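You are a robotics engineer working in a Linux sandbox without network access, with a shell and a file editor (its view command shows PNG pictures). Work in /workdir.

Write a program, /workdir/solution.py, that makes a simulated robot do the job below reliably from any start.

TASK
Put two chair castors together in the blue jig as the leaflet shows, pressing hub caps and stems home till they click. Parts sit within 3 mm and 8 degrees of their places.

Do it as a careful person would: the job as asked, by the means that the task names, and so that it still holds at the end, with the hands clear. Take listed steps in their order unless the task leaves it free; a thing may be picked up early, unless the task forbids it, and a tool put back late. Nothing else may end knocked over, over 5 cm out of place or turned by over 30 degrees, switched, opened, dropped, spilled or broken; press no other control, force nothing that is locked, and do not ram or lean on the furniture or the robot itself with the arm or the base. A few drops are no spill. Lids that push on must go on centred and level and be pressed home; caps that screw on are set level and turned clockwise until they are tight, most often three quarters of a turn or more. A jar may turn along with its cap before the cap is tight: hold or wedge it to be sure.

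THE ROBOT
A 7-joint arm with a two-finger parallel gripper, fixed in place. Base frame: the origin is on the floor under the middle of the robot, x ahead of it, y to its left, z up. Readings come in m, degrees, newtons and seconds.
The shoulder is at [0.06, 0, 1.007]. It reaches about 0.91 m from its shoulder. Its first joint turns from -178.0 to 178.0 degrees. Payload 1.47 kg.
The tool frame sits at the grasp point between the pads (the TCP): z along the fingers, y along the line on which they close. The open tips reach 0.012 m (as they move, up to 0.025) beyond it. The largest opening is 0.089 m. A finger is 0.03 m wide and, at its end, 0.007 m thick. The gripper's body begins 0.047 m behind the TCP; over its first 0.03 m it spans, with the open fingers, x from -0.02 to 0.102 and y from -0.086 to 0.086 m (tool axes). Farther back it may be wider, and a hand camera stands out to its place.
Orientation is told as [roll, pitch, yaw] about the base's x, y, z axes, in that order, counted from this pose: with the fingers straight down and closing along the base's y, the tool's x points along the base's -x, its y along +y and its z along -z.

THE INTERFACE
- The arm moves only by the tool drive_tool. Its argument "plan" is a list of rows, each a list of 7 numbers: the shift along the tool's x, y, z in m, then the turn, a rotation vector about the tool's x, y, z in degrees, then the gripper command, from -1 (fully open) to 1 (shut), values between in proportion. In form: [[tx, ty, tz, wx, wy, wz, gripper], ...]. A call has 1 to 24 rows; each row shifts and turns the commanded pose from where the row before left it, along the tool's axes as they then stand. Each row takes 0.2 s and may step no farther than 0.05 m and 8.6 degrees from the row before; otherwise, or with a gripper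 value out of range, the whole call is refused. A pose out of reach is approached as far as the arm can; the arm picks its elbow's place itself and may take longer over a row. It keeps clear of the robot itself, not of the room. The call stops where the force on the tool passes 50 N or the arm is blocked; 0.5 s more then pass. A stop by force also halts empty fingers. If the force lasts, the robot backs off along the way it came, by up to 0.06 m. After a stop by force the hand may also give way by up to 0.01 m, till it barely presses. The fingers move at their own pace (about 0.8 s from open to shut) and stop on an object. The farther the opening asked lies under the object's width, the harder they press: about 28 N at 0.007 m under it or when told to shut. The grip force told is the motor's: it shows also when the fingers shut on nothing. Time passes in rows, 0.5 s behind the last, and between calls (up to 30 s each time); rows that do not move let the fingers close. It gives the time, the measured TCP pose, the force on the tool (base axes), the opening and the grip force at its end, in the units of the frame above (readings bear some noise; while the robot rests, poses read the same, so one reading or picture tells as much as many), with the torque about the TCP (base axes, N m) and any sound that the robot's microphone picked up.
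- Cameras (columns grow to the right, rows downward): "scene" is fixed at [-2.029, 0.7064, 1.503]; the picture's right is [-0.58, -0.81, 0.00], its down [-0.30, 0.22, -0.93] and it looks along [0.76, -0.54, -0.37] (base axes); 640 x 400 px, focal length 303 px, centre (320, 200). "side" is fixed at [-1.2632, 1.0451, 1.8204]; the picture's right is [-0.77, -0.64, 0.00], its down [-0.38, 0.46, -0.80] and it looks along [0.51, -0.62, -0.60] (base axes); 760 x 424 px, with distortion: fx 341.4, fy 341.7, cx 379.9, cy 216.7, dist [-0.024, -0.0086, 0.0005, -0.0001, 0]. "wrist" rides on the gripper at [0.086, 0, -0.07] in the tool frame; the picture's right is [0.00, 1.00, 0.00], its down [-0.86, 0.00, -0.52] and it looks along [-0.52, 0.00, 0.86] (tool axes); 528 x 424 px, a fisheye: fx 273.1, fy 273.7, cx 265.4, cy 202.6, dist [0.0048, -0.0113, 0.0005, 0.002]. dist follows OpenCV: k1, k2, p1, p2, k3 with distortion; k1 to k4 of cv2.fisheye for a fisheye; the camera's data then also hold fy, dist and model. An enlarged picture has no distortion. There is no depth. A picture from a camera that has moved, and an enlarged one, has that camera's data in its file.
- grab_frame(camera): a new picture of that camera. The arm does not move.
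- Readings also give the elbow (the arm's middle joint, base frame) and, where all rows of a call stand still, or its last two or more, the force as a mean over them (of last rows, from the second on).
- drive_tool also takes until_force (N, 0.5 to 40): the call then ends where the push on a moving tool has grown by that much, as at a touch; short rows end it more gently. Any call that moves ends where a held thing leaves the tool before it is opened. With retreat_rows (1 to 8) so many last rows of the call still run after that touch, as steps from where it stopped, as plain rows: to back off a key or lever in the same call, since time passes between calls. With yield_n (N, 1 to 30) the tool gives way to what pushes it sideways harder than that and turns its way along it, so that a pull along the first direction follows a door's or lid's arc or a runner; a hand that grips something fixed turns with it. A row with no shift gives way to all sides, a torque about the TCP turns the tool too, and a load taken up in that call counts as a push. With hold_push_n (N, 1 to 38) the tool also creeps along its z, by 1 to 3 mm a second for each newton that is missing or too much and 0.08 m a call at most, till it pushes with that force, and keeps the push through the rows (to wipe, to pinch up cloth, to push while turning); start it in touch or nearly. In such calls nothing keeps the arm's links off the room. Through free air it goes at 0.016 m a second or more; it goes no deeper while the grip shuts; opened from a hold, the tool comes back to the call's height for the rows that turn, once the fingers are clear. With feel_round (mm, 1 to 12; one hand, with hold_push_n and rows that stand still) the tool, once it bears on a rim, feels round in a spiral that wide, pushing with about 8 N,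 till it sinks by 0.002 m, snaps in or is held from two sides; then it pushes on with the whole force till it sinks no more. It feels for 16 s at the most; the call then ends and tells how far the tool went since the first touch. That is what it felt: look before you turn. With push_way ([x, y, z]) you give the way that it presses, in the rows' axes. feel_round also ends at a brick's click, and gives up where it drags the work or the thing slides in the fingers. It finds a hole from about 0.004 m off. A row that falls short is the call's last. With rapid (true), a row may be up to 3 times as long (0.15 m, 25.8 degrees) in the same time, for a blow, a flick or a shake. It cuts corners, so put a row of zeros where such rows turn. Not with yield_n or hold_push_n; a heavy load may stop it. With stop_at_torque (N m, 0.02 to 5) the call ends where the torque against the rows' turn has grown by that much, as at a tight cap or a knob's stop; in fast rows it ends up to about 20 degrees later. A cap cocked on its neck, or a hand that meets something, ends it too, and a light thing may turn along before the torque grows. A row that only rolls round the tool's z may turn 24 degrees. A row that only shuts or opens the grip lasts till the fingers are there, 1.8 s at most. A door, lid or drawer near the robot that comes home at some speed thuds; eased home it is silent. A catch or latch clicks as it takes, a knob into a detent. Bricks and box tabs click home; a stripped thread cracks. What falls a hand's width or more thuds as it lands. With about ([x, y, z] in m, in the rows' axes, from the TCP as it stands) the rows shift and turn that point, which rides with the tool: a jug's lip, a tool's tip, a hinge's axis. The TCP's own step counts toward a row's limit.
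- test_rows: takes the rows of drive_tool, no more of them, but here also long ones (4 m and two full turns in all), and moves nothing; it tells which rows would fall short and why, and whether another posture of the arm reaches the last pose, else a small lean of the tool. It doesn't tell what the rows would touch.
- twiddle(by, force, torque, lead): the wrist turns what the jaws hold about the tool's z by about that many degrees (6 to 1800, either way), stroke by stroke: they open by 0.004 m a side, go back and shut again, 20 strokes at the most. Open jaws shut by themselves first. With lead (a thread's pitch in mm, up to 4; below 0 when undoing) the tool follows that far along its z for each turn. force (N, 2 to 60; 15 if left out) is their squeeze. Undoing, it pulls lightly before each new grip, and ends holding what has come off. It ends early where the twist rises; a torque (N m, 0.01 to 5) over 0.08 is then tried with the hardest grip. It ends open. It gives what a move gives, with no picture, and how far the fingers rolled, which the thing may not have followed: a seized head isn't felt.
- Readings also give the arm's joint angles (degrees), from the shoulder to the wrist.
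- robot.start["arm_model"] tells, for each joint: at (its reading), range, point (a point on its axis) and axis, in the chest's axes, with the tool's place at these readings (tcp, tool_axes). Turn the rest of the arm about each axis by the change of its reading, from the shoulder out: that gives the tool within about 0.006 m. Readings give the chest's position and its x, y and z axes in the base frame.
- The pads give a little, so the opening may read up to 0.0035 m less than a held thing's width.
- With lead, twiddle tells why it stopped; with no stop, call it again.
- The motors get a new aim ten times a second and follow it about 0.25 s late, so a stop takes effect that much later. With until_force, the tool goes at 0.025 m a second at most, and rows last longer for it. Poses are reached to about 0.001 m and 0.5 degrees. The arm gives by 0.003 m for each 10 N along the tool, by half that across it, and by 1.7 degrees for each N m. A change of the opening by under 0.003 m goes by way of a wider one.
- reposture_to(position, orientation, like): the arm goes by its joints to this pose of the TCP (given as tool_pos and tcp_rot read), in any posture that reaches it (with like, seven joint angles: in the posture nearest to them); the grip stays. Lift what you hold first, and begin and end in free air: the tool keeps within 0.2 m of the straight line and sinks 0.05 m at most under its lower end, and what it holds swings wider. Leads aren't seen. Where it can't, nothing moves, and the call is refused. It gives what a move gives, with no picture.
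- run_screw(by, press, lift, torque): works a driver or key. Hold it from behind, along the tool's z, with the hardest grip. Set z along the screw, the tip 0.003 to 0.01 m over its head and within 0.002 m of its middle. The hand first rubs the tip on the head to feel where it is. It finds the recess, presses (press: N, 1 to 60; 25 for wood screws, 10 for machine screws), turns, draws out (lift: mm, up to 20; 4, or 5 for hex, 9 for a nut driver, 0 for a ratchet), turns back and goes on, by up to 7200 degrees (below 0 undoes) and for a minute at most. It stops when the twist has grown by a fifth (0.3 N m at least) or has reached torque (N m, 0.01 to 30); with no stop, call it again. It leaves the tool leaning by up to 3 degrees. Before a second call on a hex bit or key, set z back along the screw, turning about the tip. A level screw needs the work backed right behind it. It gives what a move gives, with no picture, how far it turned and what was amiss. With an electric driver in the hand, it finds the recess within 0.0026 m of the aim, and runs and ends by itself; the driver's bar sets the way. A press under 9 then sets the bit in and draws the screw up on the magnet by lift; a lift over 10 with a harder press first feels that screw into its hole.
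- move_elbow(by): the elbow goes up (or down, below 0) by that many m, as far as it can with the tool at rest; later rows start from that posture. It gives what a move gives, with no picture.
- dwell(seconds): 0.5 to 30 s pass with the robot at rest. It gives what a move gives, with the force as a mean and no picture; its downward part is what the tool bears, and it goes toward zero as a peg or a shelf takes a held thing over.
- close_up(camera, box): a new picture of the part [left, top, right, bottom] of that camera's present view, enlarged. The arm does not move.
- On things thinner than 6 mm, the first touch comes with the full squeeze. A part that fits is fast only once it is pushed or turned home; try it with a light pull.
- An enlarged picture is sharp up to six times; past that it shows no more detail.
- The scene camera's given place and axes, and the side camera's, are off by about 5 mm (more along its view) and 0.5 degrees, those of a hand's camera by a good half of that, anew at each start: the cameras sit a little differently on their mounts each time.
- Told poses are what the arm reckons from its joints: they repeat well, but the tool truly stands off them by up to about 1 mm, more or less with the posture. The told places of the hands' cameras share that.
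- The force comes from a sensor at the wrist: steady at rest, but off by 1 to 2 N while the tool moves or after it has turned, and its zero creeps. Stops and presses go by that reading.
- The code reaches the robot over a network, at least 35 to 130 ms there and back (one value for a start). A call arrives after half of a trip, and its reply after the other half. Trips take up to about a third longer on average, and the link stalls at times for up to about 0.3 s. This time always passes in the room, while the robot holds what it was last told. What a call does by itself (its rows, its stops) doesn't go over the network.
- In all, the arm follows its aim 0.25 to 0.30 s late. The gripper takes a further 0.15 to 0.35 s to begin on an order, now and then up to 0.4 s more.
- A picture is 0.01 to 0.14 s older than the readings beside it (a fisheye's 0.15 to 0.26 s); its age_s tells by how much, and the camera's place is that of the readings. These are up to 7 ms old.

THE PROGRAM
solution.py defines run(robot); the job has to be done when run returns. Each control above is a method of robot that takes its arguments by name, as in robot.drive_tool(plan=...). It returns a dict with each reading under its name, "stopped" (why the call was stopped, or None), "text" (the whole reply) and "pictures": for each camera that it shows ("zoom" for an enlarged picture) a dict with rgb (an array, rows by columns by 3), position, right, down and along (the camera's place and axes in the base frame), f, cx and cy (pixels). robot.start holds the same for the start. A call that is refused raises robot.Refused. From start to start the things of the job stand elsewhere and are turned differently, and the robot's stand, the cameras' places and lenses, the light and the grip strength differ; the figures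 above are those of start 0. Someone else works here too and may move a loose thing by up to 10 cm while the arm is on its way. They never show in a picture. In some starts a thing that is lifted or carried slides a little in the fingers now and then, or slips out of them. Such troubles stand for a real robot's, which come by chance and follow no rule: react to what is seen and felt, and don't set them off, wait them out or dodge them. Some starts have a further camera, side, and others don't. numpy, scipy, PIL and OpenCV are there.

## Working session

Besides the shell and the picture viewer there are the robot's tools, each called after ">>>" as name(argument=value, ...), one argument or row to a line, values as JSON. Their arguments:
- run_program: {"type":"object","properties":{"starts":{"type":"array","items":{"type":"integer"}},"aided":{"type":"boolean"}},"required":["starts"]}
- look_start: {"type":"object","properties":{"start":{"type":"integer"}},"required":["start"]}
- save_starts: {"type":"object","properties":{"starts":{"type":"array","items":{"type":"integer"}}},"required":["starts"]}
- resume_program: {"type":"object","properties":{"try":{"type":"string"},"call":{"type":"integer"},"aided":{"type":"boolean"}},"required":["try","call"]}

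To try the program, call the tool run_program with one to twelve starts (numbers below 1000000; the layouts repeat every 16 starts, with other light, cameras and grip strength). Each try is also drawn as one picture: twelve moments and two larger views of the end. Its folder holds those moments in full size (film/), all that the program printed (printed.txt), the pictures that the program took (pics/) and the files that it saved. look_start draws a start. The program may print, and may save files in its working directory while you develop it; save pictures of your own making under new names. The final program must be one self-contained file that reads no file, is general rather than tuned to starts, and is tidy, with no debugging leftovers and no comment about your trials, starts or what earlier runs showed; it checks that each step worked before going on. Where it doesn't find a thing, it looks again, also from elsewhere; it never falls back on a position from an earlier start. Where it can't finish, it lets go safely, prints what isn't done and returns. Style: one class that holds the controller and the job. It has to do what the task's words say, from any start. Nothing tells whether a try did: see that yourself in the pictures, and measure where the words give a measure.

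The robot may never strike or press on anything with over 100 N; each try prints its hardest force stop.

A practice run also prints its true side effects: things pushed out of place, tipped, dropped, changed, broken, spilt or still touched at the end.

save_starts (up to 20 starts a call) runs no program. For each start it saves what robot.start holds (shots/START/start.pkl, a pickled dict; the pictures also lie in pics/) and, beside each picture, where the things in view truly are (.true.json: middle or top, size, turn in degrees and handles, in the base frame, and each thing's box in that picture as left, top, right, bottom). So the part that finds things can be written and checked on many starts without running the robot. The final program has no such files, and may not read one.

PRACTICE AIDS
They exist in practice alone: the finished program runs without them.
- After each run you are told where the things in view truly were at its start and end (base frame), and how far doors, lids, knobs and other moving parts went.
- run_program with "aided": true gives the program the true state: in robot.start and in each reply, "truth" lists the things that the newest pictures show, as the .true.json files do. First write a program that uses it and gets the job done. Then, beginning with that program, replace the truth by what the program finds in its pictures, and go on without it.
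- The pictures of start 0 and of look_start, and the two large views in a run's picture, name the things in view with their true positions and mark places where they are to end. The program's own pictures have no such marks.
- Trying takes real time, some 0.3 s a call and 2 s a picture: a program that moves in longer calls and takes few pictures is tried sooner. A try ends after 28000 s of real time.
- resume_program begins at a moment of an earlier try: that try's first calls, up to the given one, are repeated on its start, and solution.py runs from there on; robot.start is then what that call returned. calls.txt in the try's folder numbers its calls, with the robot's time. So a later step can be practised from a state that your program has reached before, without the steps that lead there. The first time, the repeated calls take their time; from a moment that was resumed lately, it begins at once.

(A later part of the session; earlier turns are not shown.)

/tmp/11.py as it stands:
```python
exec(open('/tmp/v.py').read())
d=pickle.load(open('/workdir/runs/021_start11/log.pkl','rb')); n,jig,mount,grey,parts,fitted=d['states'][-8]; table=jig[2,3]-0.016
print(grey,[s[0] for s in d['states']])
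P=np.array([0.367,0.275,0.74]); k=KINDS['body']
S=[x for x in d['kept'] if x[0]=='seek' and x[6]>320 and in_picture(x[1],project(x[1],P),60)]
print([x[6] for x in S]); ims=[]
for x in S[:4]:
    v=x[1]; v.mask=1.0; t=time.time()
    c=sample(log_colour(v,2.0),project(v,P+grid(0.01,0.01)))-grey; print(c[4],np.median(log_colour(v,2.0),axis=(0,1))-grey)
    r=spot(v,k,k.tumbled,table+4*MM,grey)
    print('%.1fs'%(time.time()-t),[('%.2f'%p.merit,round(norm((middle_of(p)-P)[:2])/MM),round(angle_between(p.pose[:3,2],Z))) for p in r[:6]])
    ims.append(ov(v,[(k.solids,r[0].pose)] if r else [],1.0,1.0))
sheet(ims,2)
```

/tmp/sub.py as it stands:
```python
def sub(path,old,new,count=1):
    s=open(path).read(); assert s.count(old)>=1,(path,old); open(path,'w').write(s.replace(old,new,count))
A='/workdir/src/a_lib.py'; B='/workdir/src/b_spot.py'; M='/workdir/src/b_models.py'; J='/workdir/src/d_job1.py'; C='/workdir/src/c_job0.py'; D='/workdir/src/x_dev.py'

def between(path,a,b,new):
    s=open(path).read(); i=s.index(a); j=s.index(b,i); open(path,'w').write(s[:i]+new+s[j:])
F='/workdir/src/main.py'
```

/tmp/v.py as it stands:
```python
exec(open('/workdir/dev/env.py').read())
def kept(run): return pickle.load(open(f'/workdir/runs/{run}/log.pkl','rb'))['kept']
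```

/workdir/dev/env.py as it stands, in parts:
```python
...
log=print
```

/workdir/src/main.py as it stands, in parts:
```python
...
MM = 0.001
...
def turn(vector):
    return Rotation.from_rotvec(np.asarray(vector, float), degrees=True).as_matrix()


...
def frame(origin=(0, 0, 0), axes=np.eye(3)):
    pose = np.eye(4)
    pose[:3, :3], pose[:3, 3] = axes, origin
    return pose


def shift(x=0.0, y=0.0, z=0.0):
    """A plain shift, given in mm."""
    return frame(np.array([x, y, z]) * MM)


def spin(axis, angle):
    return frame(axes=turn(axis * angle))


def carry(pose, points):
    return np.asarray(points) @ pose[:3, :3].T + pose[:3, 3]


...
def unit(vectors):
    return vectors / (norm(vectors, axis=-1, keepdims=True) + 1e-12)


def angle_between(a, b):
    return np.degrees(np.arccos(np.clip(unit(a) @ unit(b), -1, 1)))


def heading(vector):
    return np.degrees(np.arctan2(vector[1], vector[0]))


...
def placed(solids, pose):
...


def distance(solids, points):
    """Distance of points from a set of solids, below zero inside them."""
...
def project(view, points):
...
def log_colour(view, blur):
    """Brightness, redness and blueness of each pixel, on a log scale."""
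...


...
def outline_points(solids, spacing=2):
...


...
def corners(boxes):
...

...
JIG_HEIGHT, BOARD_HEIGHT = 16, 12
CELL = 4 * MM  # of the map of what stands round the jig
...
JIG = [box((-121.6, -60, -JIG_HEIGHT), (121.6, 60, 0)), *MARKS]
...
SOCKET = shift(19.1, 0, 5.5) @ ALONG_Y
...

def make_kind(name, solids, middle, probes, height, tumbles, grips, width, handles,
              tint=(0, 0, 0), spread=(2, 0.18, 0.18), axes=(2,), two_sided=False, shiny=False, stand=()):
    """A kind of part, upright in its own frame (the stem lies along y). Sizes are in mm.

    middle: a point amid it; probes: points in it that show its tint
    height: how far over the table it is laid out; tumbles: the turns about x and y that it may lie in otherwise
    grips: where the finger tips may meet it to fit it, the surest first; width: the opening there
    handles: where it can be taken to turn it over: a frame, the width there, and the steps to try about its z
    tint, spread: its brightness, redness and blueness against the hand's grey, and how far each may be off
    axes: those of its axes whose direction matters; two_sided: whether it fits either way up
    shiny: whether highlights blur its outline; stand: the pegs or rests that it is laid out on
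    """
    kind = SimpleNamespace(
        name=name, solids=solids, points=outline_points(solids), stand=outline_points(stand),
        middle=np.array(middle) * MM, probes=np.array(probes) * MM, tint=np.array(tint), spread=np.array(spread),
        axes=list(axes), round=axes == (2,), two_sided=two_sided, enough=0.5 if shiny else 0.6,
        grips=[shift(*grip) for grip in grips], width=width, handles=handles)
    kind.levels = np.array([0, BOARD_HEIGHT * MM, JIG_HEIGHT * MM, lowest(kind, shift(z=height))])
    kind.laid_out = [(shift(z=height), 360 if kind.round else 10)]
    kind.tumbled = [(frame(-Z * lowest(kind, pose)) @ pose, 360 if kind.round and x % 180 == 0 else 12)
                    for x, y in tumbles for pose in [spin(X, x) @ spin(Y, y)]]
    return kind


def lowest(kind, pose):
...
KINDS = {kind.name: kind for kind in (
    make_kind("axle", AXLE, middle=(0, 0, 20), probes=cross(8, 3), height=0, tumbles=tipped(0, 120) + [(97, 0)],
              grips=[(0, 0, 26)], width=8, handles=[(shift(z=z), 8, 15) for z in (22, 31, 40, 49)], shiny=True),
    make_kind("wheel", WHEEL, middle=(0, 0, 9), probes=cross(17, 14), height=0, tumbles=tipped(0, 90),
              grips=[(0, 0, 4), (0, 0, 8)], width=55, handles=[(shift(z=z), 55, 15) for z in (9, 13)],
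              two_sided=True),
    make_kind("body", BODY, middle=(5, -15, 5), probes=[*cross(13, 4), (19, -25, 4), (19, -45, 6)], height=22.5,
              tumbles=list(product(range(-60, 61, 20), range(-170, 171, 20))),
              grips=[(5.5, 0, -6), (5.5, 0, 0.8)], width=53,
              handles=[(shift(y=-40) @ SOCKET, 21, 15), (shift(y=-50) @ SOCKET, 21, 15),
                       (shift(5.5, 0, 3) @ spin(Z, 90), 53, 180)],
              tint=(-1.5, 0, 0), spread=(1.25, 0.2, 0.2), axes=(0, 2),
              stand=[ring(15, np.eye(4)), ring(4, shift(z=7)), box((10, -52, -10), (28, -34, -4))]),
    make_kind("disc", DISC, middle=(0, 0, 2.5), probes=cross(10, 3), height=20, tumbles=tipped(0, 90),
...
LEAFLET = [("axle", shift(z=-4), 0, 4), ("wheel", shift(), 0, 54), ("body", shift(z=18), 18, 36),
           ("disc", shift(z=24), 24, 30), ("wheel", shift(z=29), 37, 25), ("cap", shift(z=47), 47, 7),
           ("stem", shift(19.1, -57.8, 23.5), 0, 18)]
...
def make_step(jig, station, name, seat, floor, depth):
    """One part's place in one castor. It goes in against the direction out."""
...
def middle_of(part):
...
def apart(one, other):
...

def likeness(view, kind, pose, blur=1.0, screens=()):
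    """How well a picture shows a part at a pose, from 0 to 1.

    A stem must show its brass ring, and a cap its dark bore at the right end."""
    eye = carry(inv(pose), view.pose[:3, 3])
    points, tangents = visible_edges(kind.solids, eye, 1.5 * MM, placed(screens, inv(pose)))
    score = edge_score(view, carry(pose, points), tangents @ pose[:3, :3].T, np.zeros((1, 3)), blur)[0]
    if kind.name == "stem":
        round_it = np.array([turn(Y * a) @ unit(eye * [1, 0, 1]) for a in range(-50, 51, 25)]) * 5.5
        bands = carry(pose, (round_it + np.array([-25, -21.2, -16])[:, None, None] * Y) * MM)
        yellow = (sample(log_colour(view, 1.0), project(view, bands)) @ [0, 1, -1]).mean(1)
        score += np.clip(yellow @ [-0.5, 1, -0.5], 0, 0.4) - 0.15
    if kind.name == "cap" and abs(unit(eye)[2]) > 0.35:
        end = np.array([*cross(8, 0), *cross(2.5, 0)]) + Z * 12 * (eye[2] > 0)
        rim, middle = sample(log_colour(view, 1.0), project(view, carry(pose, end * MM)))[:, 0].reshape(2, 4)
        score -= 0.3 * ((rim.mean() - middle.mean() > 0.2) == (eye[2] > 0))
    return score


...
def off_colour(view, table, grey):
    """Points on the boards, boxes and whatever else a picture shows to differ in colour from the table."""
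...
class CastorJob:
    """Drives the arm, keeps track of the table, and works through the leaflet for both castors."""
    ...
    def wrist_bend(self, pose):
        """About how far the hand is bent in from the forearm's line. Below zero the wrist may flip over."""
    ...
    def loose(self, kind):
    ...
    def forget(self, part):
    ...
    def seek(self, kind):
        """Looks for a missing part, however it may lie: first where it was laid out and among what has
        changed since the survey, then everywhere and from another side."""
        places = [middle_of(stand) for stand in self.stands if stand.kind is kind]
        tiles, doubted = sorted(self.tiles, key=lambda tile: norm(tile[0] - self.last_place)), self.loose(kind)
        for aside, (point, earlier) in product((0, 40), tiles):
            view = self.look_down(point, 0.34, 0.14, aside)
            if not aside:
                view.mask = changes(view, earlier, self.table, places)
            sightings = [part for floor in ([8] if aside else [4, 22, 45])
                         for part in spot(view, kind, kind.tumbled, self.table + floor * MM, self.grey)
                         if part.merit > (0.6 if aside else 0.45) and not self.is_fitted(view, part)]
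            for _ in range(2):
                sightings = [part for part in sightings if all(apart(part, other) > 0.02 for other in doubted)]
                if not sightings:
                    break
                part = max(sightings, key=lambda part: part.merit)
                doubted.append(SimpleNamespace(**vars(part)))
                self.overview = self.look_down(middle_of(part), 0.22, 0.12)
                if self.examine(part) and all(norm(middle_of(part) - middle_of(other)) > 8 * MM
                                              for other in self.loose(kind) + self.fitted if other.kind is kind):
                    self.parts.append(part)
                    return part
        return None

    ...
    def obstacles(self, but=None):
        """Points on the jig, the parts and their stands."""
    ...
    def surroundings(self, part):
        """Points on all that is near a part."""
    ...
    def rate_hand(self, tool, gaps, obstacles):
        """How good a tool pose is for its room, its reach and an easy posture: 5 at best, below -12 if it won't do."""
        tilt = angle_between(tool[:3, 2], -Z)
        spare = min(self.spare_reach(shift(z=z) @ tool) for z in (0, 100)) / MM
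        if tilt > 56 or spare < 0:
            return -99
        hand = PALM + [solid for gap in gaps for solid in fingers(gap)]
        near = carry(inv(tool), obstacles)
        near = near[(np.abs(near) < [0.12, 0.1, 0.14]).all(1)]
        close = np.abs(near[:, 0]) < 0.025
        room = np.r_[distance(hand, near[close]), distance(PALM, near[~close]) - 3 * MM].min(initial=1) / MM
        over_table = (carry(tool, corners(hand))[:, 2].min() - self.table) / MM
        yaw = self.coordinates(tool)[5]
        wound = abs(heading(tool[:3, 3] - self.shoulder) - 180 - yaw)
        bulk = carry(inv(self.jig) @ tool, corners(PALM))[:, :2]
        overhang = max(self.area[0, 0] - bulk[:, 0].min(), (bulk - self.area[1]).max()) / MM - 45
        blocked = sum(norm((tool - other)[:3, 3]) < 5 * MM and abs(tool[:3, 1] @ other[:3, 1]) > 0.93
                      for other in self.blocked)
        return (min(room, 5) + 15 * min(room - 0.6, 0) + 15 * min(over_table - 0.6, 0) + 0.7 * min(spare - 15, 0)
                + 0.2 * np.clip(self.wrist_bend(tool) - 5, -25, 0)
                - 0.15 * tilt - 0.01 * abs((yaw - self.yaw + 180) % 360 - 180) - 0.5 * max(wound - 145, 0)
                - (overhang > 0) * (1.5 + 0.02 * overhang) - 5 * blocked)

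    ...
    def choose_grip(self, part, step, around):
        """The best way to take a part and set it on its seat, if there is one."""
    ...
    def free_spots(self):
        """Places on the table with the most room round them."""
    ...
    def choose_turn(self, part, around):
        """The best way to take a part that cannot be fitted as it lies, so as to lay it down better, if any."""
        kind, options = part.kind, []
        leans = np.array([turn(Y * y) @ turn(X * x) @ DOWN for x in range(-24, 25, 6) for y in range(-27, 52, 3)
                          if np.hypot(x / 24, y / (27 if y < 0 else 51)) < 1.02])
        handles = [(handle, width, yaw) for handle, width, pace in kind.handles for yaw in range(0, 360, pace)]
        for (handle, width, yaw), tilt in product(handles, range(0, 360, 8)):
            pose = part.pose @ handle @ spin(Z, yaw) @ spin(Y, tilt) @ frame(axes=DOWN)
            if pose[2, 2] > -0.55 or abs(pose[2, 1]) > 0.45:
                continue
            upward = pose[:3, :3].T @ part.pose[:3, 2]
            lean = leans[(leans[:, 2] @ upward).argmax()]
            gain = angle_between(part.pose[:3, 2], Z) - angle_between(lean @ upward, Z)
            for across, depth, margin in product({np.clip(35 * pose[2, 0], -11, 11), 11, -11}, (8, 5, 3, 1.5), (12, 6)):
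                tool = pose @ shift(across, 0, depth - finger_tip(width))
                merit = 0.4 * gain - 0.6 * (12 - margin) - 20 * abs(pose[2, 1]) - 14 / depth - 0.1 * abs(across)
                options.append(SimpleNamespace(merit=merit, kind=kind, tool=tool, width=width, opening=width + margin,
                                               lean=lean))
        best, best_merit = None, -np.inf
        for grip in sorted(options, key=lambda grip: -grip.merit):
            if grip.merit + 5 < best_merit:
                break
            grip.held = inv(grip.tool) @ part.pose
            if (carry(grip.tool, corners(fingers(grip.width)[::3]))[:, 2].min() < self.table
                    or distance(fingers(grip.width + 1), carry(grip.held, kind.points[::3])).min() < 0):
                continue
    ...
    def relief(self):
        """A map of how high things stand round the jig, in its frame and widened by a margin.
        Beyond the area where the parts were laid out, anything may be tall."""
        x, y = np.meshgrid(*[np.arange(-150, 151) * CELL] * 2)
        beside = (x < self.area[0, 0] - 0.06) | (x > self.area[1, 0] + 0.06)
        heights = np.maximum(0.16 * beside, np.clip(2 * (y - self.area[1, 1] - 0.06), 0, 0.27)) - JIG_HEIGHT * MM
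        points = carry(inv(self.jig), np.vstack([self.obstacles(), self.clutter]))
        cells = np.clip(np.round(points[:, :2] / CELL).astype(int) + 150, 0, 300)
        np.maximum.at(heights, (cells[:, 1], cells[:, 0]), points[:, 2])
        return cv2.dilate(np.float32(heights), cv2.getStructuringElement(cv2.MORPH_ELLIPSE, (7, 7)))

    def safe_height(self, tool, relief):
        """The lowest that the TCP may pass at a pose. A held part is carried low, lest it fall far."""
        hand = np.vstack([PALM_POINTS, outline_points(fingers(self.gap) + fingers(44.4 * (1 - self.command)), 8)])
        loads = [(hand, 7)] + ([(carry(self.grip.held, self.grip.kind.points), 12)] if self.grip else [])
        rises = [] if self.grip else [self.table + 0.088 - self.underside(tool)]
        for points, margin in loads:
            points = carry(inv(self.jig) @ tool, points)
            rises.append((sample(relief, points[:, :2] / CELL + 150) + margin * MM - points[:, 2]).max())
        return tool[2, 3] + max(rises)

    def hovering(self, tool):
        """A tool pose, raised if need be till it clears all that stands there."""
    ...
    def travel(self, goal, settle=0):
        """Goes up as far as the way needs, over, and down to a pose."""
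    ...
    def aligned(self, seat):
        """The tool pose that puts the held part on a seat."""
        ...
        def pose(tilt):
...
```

View /tmp/a.png

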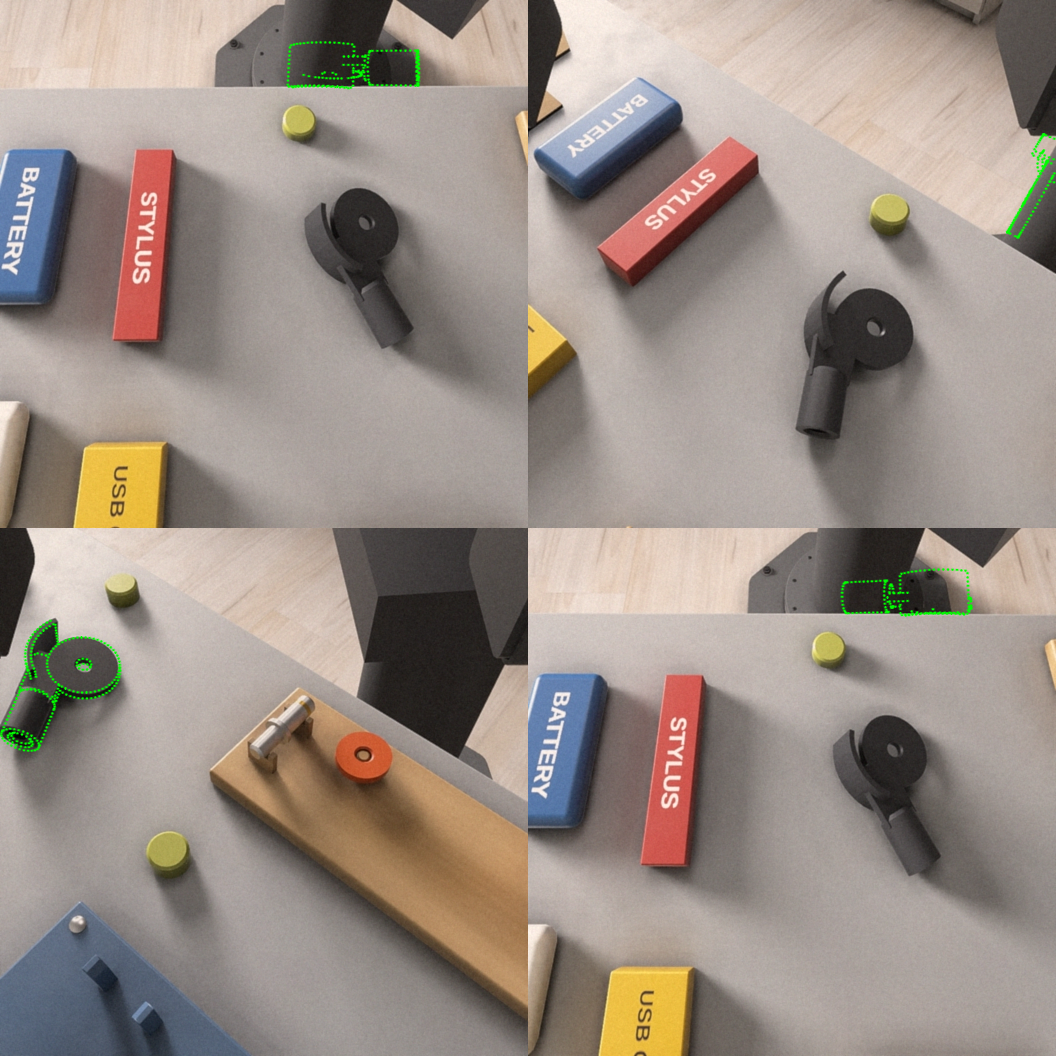

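```bash
cd /workdir && python - <<'P'
exec(open('/tmp/sub.py').read())
sub(F,'''def likeness(view''','''def stands_out(view, solids, pose):
    """The share of a model's border that is clearly lighter in a picture than the model itself."""
    inside, light = np.zeros(view.rgb.shape[:2], np.uint8), log_colour(view, 1.0)[..., 0]
    for solid in solids:
        cv2.fillConvexPoly(inside, cv2.convexHull(np.int32(project(view, carry(pose, outline_points([solid]))))), 1)
    border = cv2.dilate(inside, np.ones((9, 9))) > cv2.dilate(inside, np.ones((5, 5)))
    return np.mean(light[border] > np.median(light[inside > 0]) + 0.3) if border.any() else 0


def likeness(view''')
sub(F,'''A stem must show its brass ring, and a cap its dark bore at the right end."""''','''A body should be darker than what is round it, a stem show its brass ring, and a cap its bore at the right end."""''')
sub(F,'''    if kind.name == "stem":
        round_it''','''    if kind.name == "body":
        score += 0.7 * max(stands_out(view, kind.solids, pose) - 0.5, 0)
    if kind.name == "stem":
        round_it''')
sub(F,"if part.merit > (0.6 if aside else 0.45)","if part.merit > (0.52 if aside else 0.43)")
sub(F,'''    kind.laid_out = ''','''    kind.unrest = unrest(kind.points - kind.middle)
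    kind.laid_out = ''')
sub(F,'''def make_kind(''','''def sphere(count):
    """Directions spread evenly all round."""
    z, angle = np.linspace(-1, 1, count), np.arange(count) * np.pi * (3 - np.sqrt(5))
    return np.column_stack([np.sqrt(1 - z ** 2) * np.cos(angle), np.sqrt(1 - z ** 2) * np.sin(angle), z])


UPS = KDTree(sphere(4000))


def unrest(points):
    """For each of the UPS, how far from upright a part is with that side up, and is once it has toppled from there.

    points outline the part round its centre of mass."""
    near = UPS.query(UPS.data, 25)[1]
    heights = -(points @ UPS.data.T).min(0)
    rest = near[np.arange(UPS.n), heights[near].argmin(1)]
    for _ in range(6):
        rest = rest[rest]
    tilts = angle_between(UPS.data, Z)
    return (tilts + tilts[rest][near].mean(1)) / 2


def make_kind(''')
sub(F,"middle: a point amid it;","middle: its centre of mass;")
sub(F,"middle=(5, -15, 5)","middle=(14, -17, 4)")
sub(F,'''              handles=[(shift(y=-40) @ SOCKET, 21, 15), (shift(y=-50) @ SOCKET, 21, 15),
                       (shift(5.5, 0, 3) @ spin(Z, 90), 53, 180)],
''','''              handles=[(shift(y=-40) @ SOCKET, 21, 15), (shift(y=-50) @ SOCKET, 21, 15),
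                       *[(shift(x, 0, z) @ spin(Z, 90), width, 180)
                         for x, z, width in ((5.5, 3, 53), (28.5, 14, 7.5), (28.5, -4, 7.5))]],
''')
sub(F,'''            upward = pose[:3, :3].T @ part.pose[:3, 2]
            lean = leans[(leans[:, 2] @ upward).argmax()]
            gain = angle_between(part.pose[:3, 2], Z) - angle_between(lean @ upward, Z)
''','''            after = kind.unrest[UPS.query(leans[:, 2] @ pose[:3, :3].T @ part.pose[:3, :3])[1]]
            lean, gain = leans[after.argmin()], angle_between(part.pose[:3, 2], Z) - after.min()
''')
P
cat > /tmp/12.py <<'P'
exec(open('/tmp/v.py').read())
import glob
def job(run,call):
    d=pickle.load(open(f'/workdir/runs/{run}/log.pkl','rb')); st=[s for s in d['states'] if s[0]<=call][-1]
    j=CastorJob(SimpleNamespace(start=pickle.load(open('/workdir/shots/%d/start.pkl'%(int(run.split('start')[1])%16),'rb'))))
    n,j.jig,j.mount,j.grey,parts,fitted=st; j.table=j.jig[2,3]-0.016; j.yaw=heading(j.jig[:3,0])-90
    P=lambda L:[SimpleNamespace(kind=KINDS[x[0]],pose=x[1],merit=1,done=True) for x in L]
    j.parts=P(parts); j.steps=P(fitted); j.stands=P(d['states'][0][4])
    looks=[k[1] for k in d['kept'] if k[0]=='look'][:8]
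    j.clutter=np.vstack([off_colour(v,j.table,j.grey) for v in looks])
    sp=carry(inv(j.jig),[*carry(j.jig,corners(JIG[:1])),*map(middle_of,j.stands)]); j.area=np.array([sp.min(0)[:2],sp.max(0)[:2]])
    return j,d
if __name__=='__main__':
  k=KINDS['body']
  near=UPS.query(UPS.data,25)[1]; h=-((k.points-k.middle)@UPS.data.T).min(0); rest=near[np.arange(UPS.n),h[near].argmin(1)]
  for _ in range(6): rest=rest[rest]
  for r in np.unique(rest): print('rest',UPS.data[r]*10,'tilt %.0f h %.1f share %.2f'%(angle_between(UPS.data[r],Z),h[r]/MM,np.mean(rest==r)))
  for run,calls in (('021_start2',[291]),('021_start11',[273,303]),('021_start7',[565]),('021_start9',[120,150])):
    for call in calls:
        j,d=job(run,call); E=[x for x in d['kept'] if x[0]=='examine']; e=min(E[::2],key=lambda x:abs(x[6]-call)); k=KINDS[e[2]]
        part=SimpleNamespace(kind=k,pose=e[3]); j.parts=[p for p in j.parts if apart(p,part)>0.01]; j.overview=e[1]; t=time.time()
        g=j.choose_turn(part,j.surroundings(part))
        if g is None: print(run,k.name,'None'); continue
        up=g.lean[2]@g.held[:3,:3]
        print(run,k.name,'tilt %.0f'%angle_between(e[3][:3,2],Z),'merit %.1f'%g.merit,'w',g.width,g.opening,'hand %.0f bend %.0f'%(angle_between(g.tool[:3,2],-Z),j.wrist_bend(g.tool)),'up',up*10,'raw %.0f unrest %.0f'%(angle_between(up,Z),k.unrest[UPS.query(up)[1]]),'lean %.0f'%angle_between(g.lean[:,2],-Z),'%.1fs'%(time.time()-t))
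P
python /tmp/12.py; sed -i 's/S\[:4\]/S[1:3]/' /tmp/11.py; python /tmp/11.py
```

```text
rest [ 2.95 -0.09 -9.55] tilt 163 h 12.2 share 0.37
rest [ 8.66  4.97 -0.43] tilt 92 h 25.0 share 0.01
rest [-9.99  0.36 -0.04] tilt 90 h 17.6 share 0.17
rest [  0.11 -10.     0.05] tilt 90 h 38.2 share 0.02
rest [0.31 9.99 0.14] tilt 89 h 40.9 share 0.01
rest [8.54 4.99 1.46] tilt 82 h 24.8 share 0.03
rest [1.71 0.25 9.85] tilt 10 h 10.3 share 0.39
021_start2 body tilt 27 merit -13.8 w 7.5 13.5 hand 30 bend 83 up [-0. -0. 10.] raw 0 unrest 5 lean 24 8.9s
021_start11 body tilt 132 merit 20.6 w 21 27 hand 33 bend 69 up [1.6  9.82 1.02] raw 84 unrest 58 lean 27 3.4s
021_start11 body tilt 162 merit 19.2 w 21 33 hand 32 bend 72 up [ 0.4  -9.88 -1.51] raw 99 unrest 102 lean 51 0.5s
021_start7 cap tilt 49 merit 16.6 w 22 34 hand 1 bend 40 up [ 0.  0. 10.] raw 0 unrest 0 lean 48 0.7s
021_start9 axle tilt 98 merit 8.7 w 8 20 hand 10 bend 68 up [ 0.   -6.02  7.99] raw 37 unrest 67 lean 51 1.5s
021_start9 axle tilt 97 merit 32.5 w 8 20 hand 33 bend -13 up [-0.   -2.25  9.74] raw 13 unrest 6 lean 51 0.5s
[ 5.15  0.06 -0.06] [47, 76, 92, 123, 136, 140, 159, 193, 226, 251, 289, 321, 402, 456, 483, 509, 543, 560, 592]
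[327, 353, 356, 412, 437, 440]
[-1.27 -0.02  0.02] [ 0.04 -0.02  0.02]
41.5s [('0.58', 7, 171), ('0.44', 146, 90), ('0.44', 152, 36), ('0.44', 139, 110), ('0.43', 17, 158), ('0.43', 146, 128)]
[-1.1  -0.01  0.02] [-0.15 -0.02  0.02]
52.4s [('0.57', 5, 168), ('0.41', 274, 113), ('0.37', 231, 90), ('0.37', 239, 90), ('0.35', 21, 159), ('0.35', 31, 120)]
```

```bash
cd /workdir && python - <<'P'
exec(open('/tmp/sub.py').read())
sub(F,'''(shift(y=-50) @ SOCKET, 21, 15),
''','''(shift(y=-50) @ SOCKET, 21, 15), (shift(z=3), 42, 15),
''')
P
cat > /tmp/13.py <<'P'
exec(open('/tmp/12.py').read().split("if __name__")[0])
j,d=job('021_start11',303); rng=np.random.default_rng(0); j.parts=[]
spots=j.free_spots()
for name,ups in (('body',[(2.95,-.09,-9.55),(-1,0.036,0),(8.6,5,0.5)]),('cap',[(0,0,-1),(1,0,0)]),('axle',[(1,0,-0.14)]),('wheel',[(1,0,0)])):
  k=KINDS[name]
  for up in ups:
    out=[]
    for yaw in range(0,360,60):
        R=turn(Z*yaw)@Rotation.align_vectors([Z],[unit(np.array(up,float))])[0].as_matrix(); pose=frame(spots[0]-R@k.middle,R); pose=frame(Z*(j.table-lowest(k,pose)))@pose
        part=SimpleNamespace(kind=k,pose=pose); g=j.choose_turn(part,np.vstack([j.obstacles(),j.clutter]))
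        if g is None: out.append('None'); continue
        u=g.lean[2]@g.held[:3,:3]
        out.append('w%d h%.0f b%.0f %s r%.0f u%.0f'%(g.width,angle_between(g.tool[:3,2],-Z),j.wrist_bend(g.tool),np.round(u*10).astype(int),angle_between(u,Z),k.unrest[UPS.query(u)[1]]))
    print(name,up,' | '.join(out))
P
time python /tmp/13.py
```

```text
body (2.95, -0.09, -9.55) w42 h27 b2 [10  0  1] r85 u73 | w21 h35 b23 [ 0 10 -1] r95 u95 | w42 h27 b19 [10  0  1] r85 u73 | w42 h27 b56 [10  0  1] r85 u73 | w42 h27 b65 [10  0  1] r85 u73 | w42 h27 b44 [10  0  1] r85 u73
body (-1, 0.036, 0) w42 h3 b31 [-6  0  8] r37 u24 | w42 h34 b78 [-1  0 10] r8 u8 | w42 h18 b41 [-4  0  9] r21 u15 | w42 h18 b13 [-4  0  9] r21 u15 | w42 h18 b3 [-7  0  7] r45 u28 | w42 h3 b28 [-6  0  8] r37 u24
body (8.6, 5, 0.5) w21 h5 b33 [8 5 4] r66 u37 | w21 h5 b28 [8 5 4] r66 u37 | w21 h5 b23 [8 5 4] r66 u37 | w21 h5 b23 [8 5 4] r66 u37 | w21 h5 b29 [8 5 4] r66 u37 | w21 h5 b34 [8 5 4] r66 u37
cap (0, 0, -1) w22 h28 b67 [-5  9 -2] r101 u95 | w22 h28 b67 [-10   0  -2] r101 u95 | w22 h28 b64 [-7 -7 -2] r101 u95 | w22 h28 b67 [ 5 -8 -2] r104 u96 | w22 h28 b67 [10  0 -2] r101 u96 | w22 h28 b67 [ 5  9 -2] r101 u95
cap (1, 0, 0) w22 h10 b16 [5 0 9] r29 u14 | w22 h10 b13 [8 0 6] r53 u28 | w22 h2 b27 [6 0 8] r40 u19 | w22 h2 b30 [6 0 8] r40 u19 | w22 h26 b64 [ 2  0 10] r13 u6 | w22 h10 b31 [5 0 9] r29 u14
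axle (1, 0, -0.14) w8 h50 b-30 [4 0 9] r21 u19 | w8 h50 b-57 [4 0 9] r21 u19 | w8 h26 b26 [4 0 9] r21 u19 | w8 h26 b60 [4 0 9] r21 u19 | w8 h26 b65 [4 0 9] r21 u19 | w8 h50 b63 [4 0 9] r21 u19
wheel (1, 0, 0) w55 h10 b18 [5 0 9] r29 u14 | w55 h2 b27 [9 0 5] r61 u31 | w55 h2 b29 [6 0 8] r40 u19 | w55 h2 b32 [6 0 8] r40 u19 | w55 h34 b77 [ 1  0 10] r5 u3 | w55 h26 b42 [ 2  0 10] r13 u6
real	0m38.471s
user	0m37.136s
sys	0m0.129s
```

```bash
cd /workdir && python - <<'P'
exec(open('/tmp/sub.py').read())
sub(F,'''    return (tilts + tilts[rest][near].mean(1)) / 2''','''    return tilts + tilts[rest][near].mean(1) / 2''')
sub(F,'''            lean, gain = leans[after.argmin()], angle_between(part.pose[:3, 2], Z) - after.min()
''','''            lean, gain = leans[after.argmin()], -after.min()
''')
sub(F,'''            after = kind.unrest[UPS.query(leans[:, 2] @ pose[:3, :3].T @ part.pose[:3, :3])[1]]
            lean, gain = leans[after.argmin()], -after.min()
''','''            after = kind.unrest[UPS.query(leans[:, 2] @ pose[:3, :3].T @ part.pose[:3, :3])[1]]
''')
sub(F,"merit = 0.4 * gain - 0.6 * (12 - margin)","merit = -0.4 * after.min() - 0.6 * (12 - margin)")
sub(F," lean=lean))"," lean=leans[after.argmin()]))")
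P
ls runs/*/log.pkl | tr '\n' ' ' | sed 's/runs.//g; s/.log.pkl//g'
cat > /tmp/14.py <<'P'
exec(open('/tmp/12.py').read().split("if __name__")[0])
from multiprocessing import Pool
runs={}
for r in sorted(glob.glob('/workdir/runs/0[12]*/log.pkl')):
    r=r.split('/')[-2]
    if int(r[:3])>=12 and int(r[:3])<=21: runs[int(r.split('start')[1])%16]=r
def one(r):
    d=pickle.load(open(f'/workdir/runs/{r}/log.pkl','rb')); j,d=job(r,d['states'][0][0]); del d
    j.steps=[make_step(j.jig,s,*row) for row in LEAFLET for s in (0,1)]; out=[]
    for step in j.steps:
        if not j.loose(step.kind): out.append('-'); continue
        part=j.loose(step.kind)[0]; j.gap=89
        c=j.clutter; c=c[(distance(placed(JIG[:1],j.jig),c)>4*MM)&(norm(c-middle_of(part),axis=1)<0.08)&(distance(placed(part.kind.solids,part.pose),c)>12*MM)]
        g=j.choose_grip(part,step,np.vstack([j.obstacles(but=part),c])); j.forget(part)
        if g is None: out.append(step.kind.name[0]+':None'); step.done=True; continue
        j.tool=t0=part.pose@inv(g.held); j.tool=shift(z=12)@t0; j.grip=g; j.gap=g.width; j.command=1.0; segs=[]
        j.move=lambda goal,*a,**k: segs.append(goal); j.raise_elbow=lambda:None
        j.travel(j.hovering(j.aligned(frame(step.out*(step.depth+5)*MM)@step.pose))); j.grip=None; step.done=True
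        h=[(q[2,3]-t0[2,3])/MM for q in segs]
        out.append('%s%.0f/%.0f%s'%(step.kind.name[0],h[0],max(h),'(%.0f)'%g.merit if g.merit<0 else ''))
    return r[4:]+' '+' '.join(out)
with Pool(2) as P: print('\n'.join(P.map(one,[runs[k] for k in sorted(runs)])))
P
time python /tmp/14.py
```

```text
005_start0 005_start4 005_start8 006_start0 006_start1 006_start14 006_start2 006_start4 006_start8 008_start0 010_start0 010_start1 010_start19 010_start2 010_start4 010_start5 010_start6 010_start7 011_start10 011_start11 011_start12 011_start13 011_start14 011_start15 011_start8 011_start9 012_start13 013_start0 013_start1 013_start2 013_start3 013_start4 013_start5 013_start6 013_start7 014_start0 014_start1 014_start15 014_start3 014_start5 014_start7 015_start2 015_start4 015_start8 015_start9 016_start10 016_start2 016_start4 016_start9 021_start11 021_start2 021_start7 021_start9 multiprocessing.pool.RemoteTraceback: 
"""
Traceback (most recent call last):
  File "/tmp/14.py", line 8, in one
    d=pickle.load(open(f'/workdir/runs/{r}/log.pkl','rb')); j,d=job(r,d['states'][0][0]); del d
                                                                ~~~^^^^^^^^^^^^^^^^^^^^^
  File "<string>", line 10, in job
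ValueError: need at least one array to concatenate
"""

The above exception was the direct cause of the following exception:

Traceback (most recent call last):
  File "/tmp/14.py", line 22, in <module>
    with Pool(2) as P: print('\n'.join(P.map(one,[runs[k] for k in sorted(runs)])))
                                       ~~~~~^^^^^^^^^^^^^^^^^^^^^^^^^^^^^^^^^^^^^
ValueError: need at least one array to concatenate

real	1m45.592s
user	3m3.046s
sys	0m1.456s
```

```bash
cd /workdir && sed -i 's/j.clutter=np.vstack(\[off_colour/j.clutter=np.vstack([np.empty((0,3))]+[off_colour/' /tmp/12.py && python - <<'P'
s=open('/tmp/14.py').read()
s=s.replace("""    d=pickle.load(open(f'/workdir/runs/{r}/log.pkl','rb')); j,d=job(r,d['states'][0][0]); del d
""","""    if not os.path.exists(f'/tmp/j_{r}.pkl'):
        d=pickle.load(open(f'/workdir/runs/{r}/log.pkl','rb')); j,d=job(r,d['states'][0][0]); del d; j.robot=None
        pickle.dump(vars(j),open(f'/tmp/j_{r}.pkl','wb'))
    j=CastorJob.__new__(CastorJob); vars(j).update(pickle.load(open(f'/tmp/j_{r}.pkl','rb')))
    for p in j.parts+j.stands: p.kind=KINDS[p.kind.name]
""").replace("int(r[:3])>=12","int(r[:3])>=11")
open('/tmp/14.py','w').write(s)
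P
time python /tmp/14.py
```

```text
multiprocessing.pool.RemoteTraceback: 
"""
Traceback (most recent call last):
  File "/tmp/14.py", line 9, in one
    d=pickle.load(open(f'/workdir/runs/{r}/log.pkl','rb')); j,d=job(r,d['states'][0][0]); del d; j.robot=None
                                                                      ~^^^^^^^^^^
KeyError: 'states'
"""

The above exception was the direct cause of the following exception:

Traceback (most recent call last):
  File "/tmp/14.py", line 26, in <module>
    with Pool(2) as P: print('\n'.join(P.map(one,[runs[k] for k in sorted(runs)])))
                                       ~~~~~^^^^^^^^^^^^^^^^^^^^^^^^^^^^^^^^^^^^^
KeyError: 'states'

real	1m43.922s
user	3m19.875s
sys	0m1.403s
```

```bash
cd /workdir && sed -i 's/int(r\[:3\])>=11/int(r[:3])>=12/' /tmp/14.py && time python /tmp/14.py
```

```text
start0 a31/31 a37/53 w20/83 w24/82 b32/68 b27/63 d23/62 d35/61 w29/82 w24/82 c37/82 c34/82(-5) s39/39 s39/39
start1 a12/33 a33/53 w127/127 w16/82 b82/82 b82/82 d30/62 d36/62 w28/83 w113/113 c44/82 c35/82 s39/39 s39/39
start2 a31/64 a34/53 w35/82 w108/108 b80/80 b29/62 d29/62 d34/62 w112/112 w23/82 c44/82 c45/82 s39/39 s40/40
start3 a31/31 a40/54 w129/129 w14/84 b32/68(-0) b83/83 d35/63(-4) d31/63 w122/122 w18/84 c46/82(-7) c41/83 s39/39 s39/39
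start4 a40/40 a36/53 w128/128 w34/83 b33/69 b27/64 d28/63 d36/62 w24/82 w95/95 c34/82 c39/82 s39/39 s39/39
start5 a31/31 a53/53 w67/82 w14/82 b32/68 b27/63 d27/62 d36/62 w24/82 w16/82 c37/82(-1) c94/94 s39/39 s39/39
start6 a16/53 a26/53 w15/82 w17/82 b34/67 b82/82 d33/62 d36/62 w23/82 w122/122 c19/82 c28/82 s39/39 s39/39
start7 a53/53 a33/53 w37/82 w16/82 b33/68 b34/62 d27/62 d36/62 w95/95 w24/82 c36/83(-5) c31/82(-1) s39/39 s39/39
start8 a31/53 a33/54 w95/95(-2) w23/83 b32/68 b27/64 d27/62 d36/62 w95/95 w24/82 c45/82 c41/81(-1) s39/39 s39/39
start9 a69/69 a53/53 w22/82 w23/82 b79/79 b82/82 d27/62 d36/62 w32/82 w127/127 c36/82 c38/82 s39/39 s39/39
start10 a50/50 a53/53 w25/83 w16/83 b24/68 b82/82 d26/62 d36/62 w26/82 w95/95 c31/82 c46/82 s39/39 s39/39
start11 a41/64 a13/54 w95/95 w35/82 b32/68 b28/63 d29/62 d30/63 w22/82 w95/95 c41/82 c37/82 s39/39 s39/39
start13 a31/31 a28/53 w127/127 w30/82 b32/68 b34/63 d27/62 d36/62 w128/128 w20/82 c24/82 c60/82 s39/39 s39/39
start15 a37/53 a34/53 w45/82 w95/95 b86/86 b27/63 d31/62 d36/62 w26/82 w95/95 c45/82 c:None s39/39 s39/39
real	2m20.315s
user	4m6.191s
sys	0m0.266s
```

```bash
cd /workdir && python - <<'P'
exec(open('/tmp/sub.py').read())
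between(F,'''        x, y = np.meshgrid(''','''    def safe_height''','''        x, y = np.meshgrid(*[np.arange(-150, 151) * CELL] * 2)
        beside = (x < self.area[0, 0] - 0.06) | (x > self.area[1, 0] + 0.06)
        beyond = np.maximum(0.16 * beside, np.clip(2 * (y - self.area[1, 1] - 0.055), 0, 0.27))
        points, heights = carry(inv(self.jig), np.vstack([self.obstacles(), self.clutter])), np.full(x.shape, -1.0)
        cells = np.clip(np.round(points[:, :2] / CELL).astype(int) + 150, 0, 300)
        np.maximum.at(heights, (cells[:, 1], cells[:, 0]), points[:, 2])
        heights = cv2.dilate(heights, cv2.getStructuringElement(cv2.MORPH_ELLIPSE, (7, 7)))
        return np.float32(np.maximum(heights, beyond - JIG_HEIGHT * MM))

''')
sub(F,"(bulk - self.area[1]).max()) / MM - 45","(bulk - self.area[1]).max()) / MM - 54")
P
grep -A3 "^cap" runs/014_start15/log.txt | grep -v call | cut -c1-120; time python /tmp/14.py
```

```text
cap 1 t=489
   confirm cap [-109.4  -90.3  -16. ] q 0.89
   grip 8.2 (0, -90, 6, 12, -90)
--
cap 1 t=531
   confirm cap [  -4.1 -163.7   -4. ] q 0.94
   grip 6.2 (0, -90, 0, 12, -90)
start0 a31/31 a37/53 w95/95 w24/82 b32/68 b27/63 d23/62 d35/61 w28/82 w24/82 c37/82 c34/82(-5) s39/39 s39/39
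start1 a31/31 a53/53 w16/82 w16/82 b82/82 b27/63 d30/62 d36/62 w22/83 w25/82 c39/82 c24/82 s39/39 s39/39
start2 a31/64 a40/53 w36/82 w16/82 b82/82 b30/62 d29/62 d34/62 w15/82 w15/82 c43/82 c36/82 s39/39 s40/40
start3 a31/31 a40/54 w97/97 w14/84 b32/68(-0) b83/83 d35/63(-4) d31/63 w98/98 w18/84 c46/82(-7) c37/83 s39/39 s39/39
start4 a40/40 a36/53 w25/83 w34/83 b33/69 b27/64 d28/63 d36/62 w24/82 w27/83 c31/82 c45/82 s39/39 s39/39
start5 a31/31 a53/53 w36/82 w14/82 b32/68 b27/63 d27/62 d36/62 w24/82 w19/82 c37/82(-1) c31/82 s39/39 s39/39
start6 a16/53 a26/53 w95/95 w15/82 b34/67 b36/62 d33/62 d36/62 w23/82 w21/82 c20/82 c28/82 s39/39 s39/39
start7 a53/53 a33/53 w37/82 w16/82 b33/68 b34/62 d27/62 d36/62 w28/83 w24/82 c36/83(-5) c31/82(-1) s39/39 s39/39
start8 a31/53 a33/54 w67/83(-1) w22/83 b32/68 b27/63 d27/62 d36/62 w28/83 w24/82 c45/82 c41/81(-1) s39/39 s39/39
start9 a12/31 a53/53 w17/82 w25/82 b76/76 b30/63 d27/62 d36/62 w32/82 w24/82 c41/82 c31/82 s39/39 s39/39
start10 a70/70 a53/53 w27/83 w16/83 b24/68 b27/62 d26/62 d36/62 w30/82 w24/82 c31/82 c46/82 s39/39 s39/39
start11 a41/64 a13/54 w25/83 w35/82 b32/68 b28/63 d29/62 d30/63 w22/82 w17/82 c41/82 c43/82 s39/39 s39/39
start13 a29/29 a28/53 w27/82 w29/82 b32/68 b34/63 d27/62 d36/62 w23/82 w27/82 c24/82 c67/82 s39/39 s39/39
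start15 a37/53 a34/53 w45/82 w23/82 b32/67 b27/62 d31/62 d36/62 w26/82 w25/82 c45/82 c:None s39/39 s39/39
real	2m6.447s
user	3m44.689s
sys	0m0.216s
```

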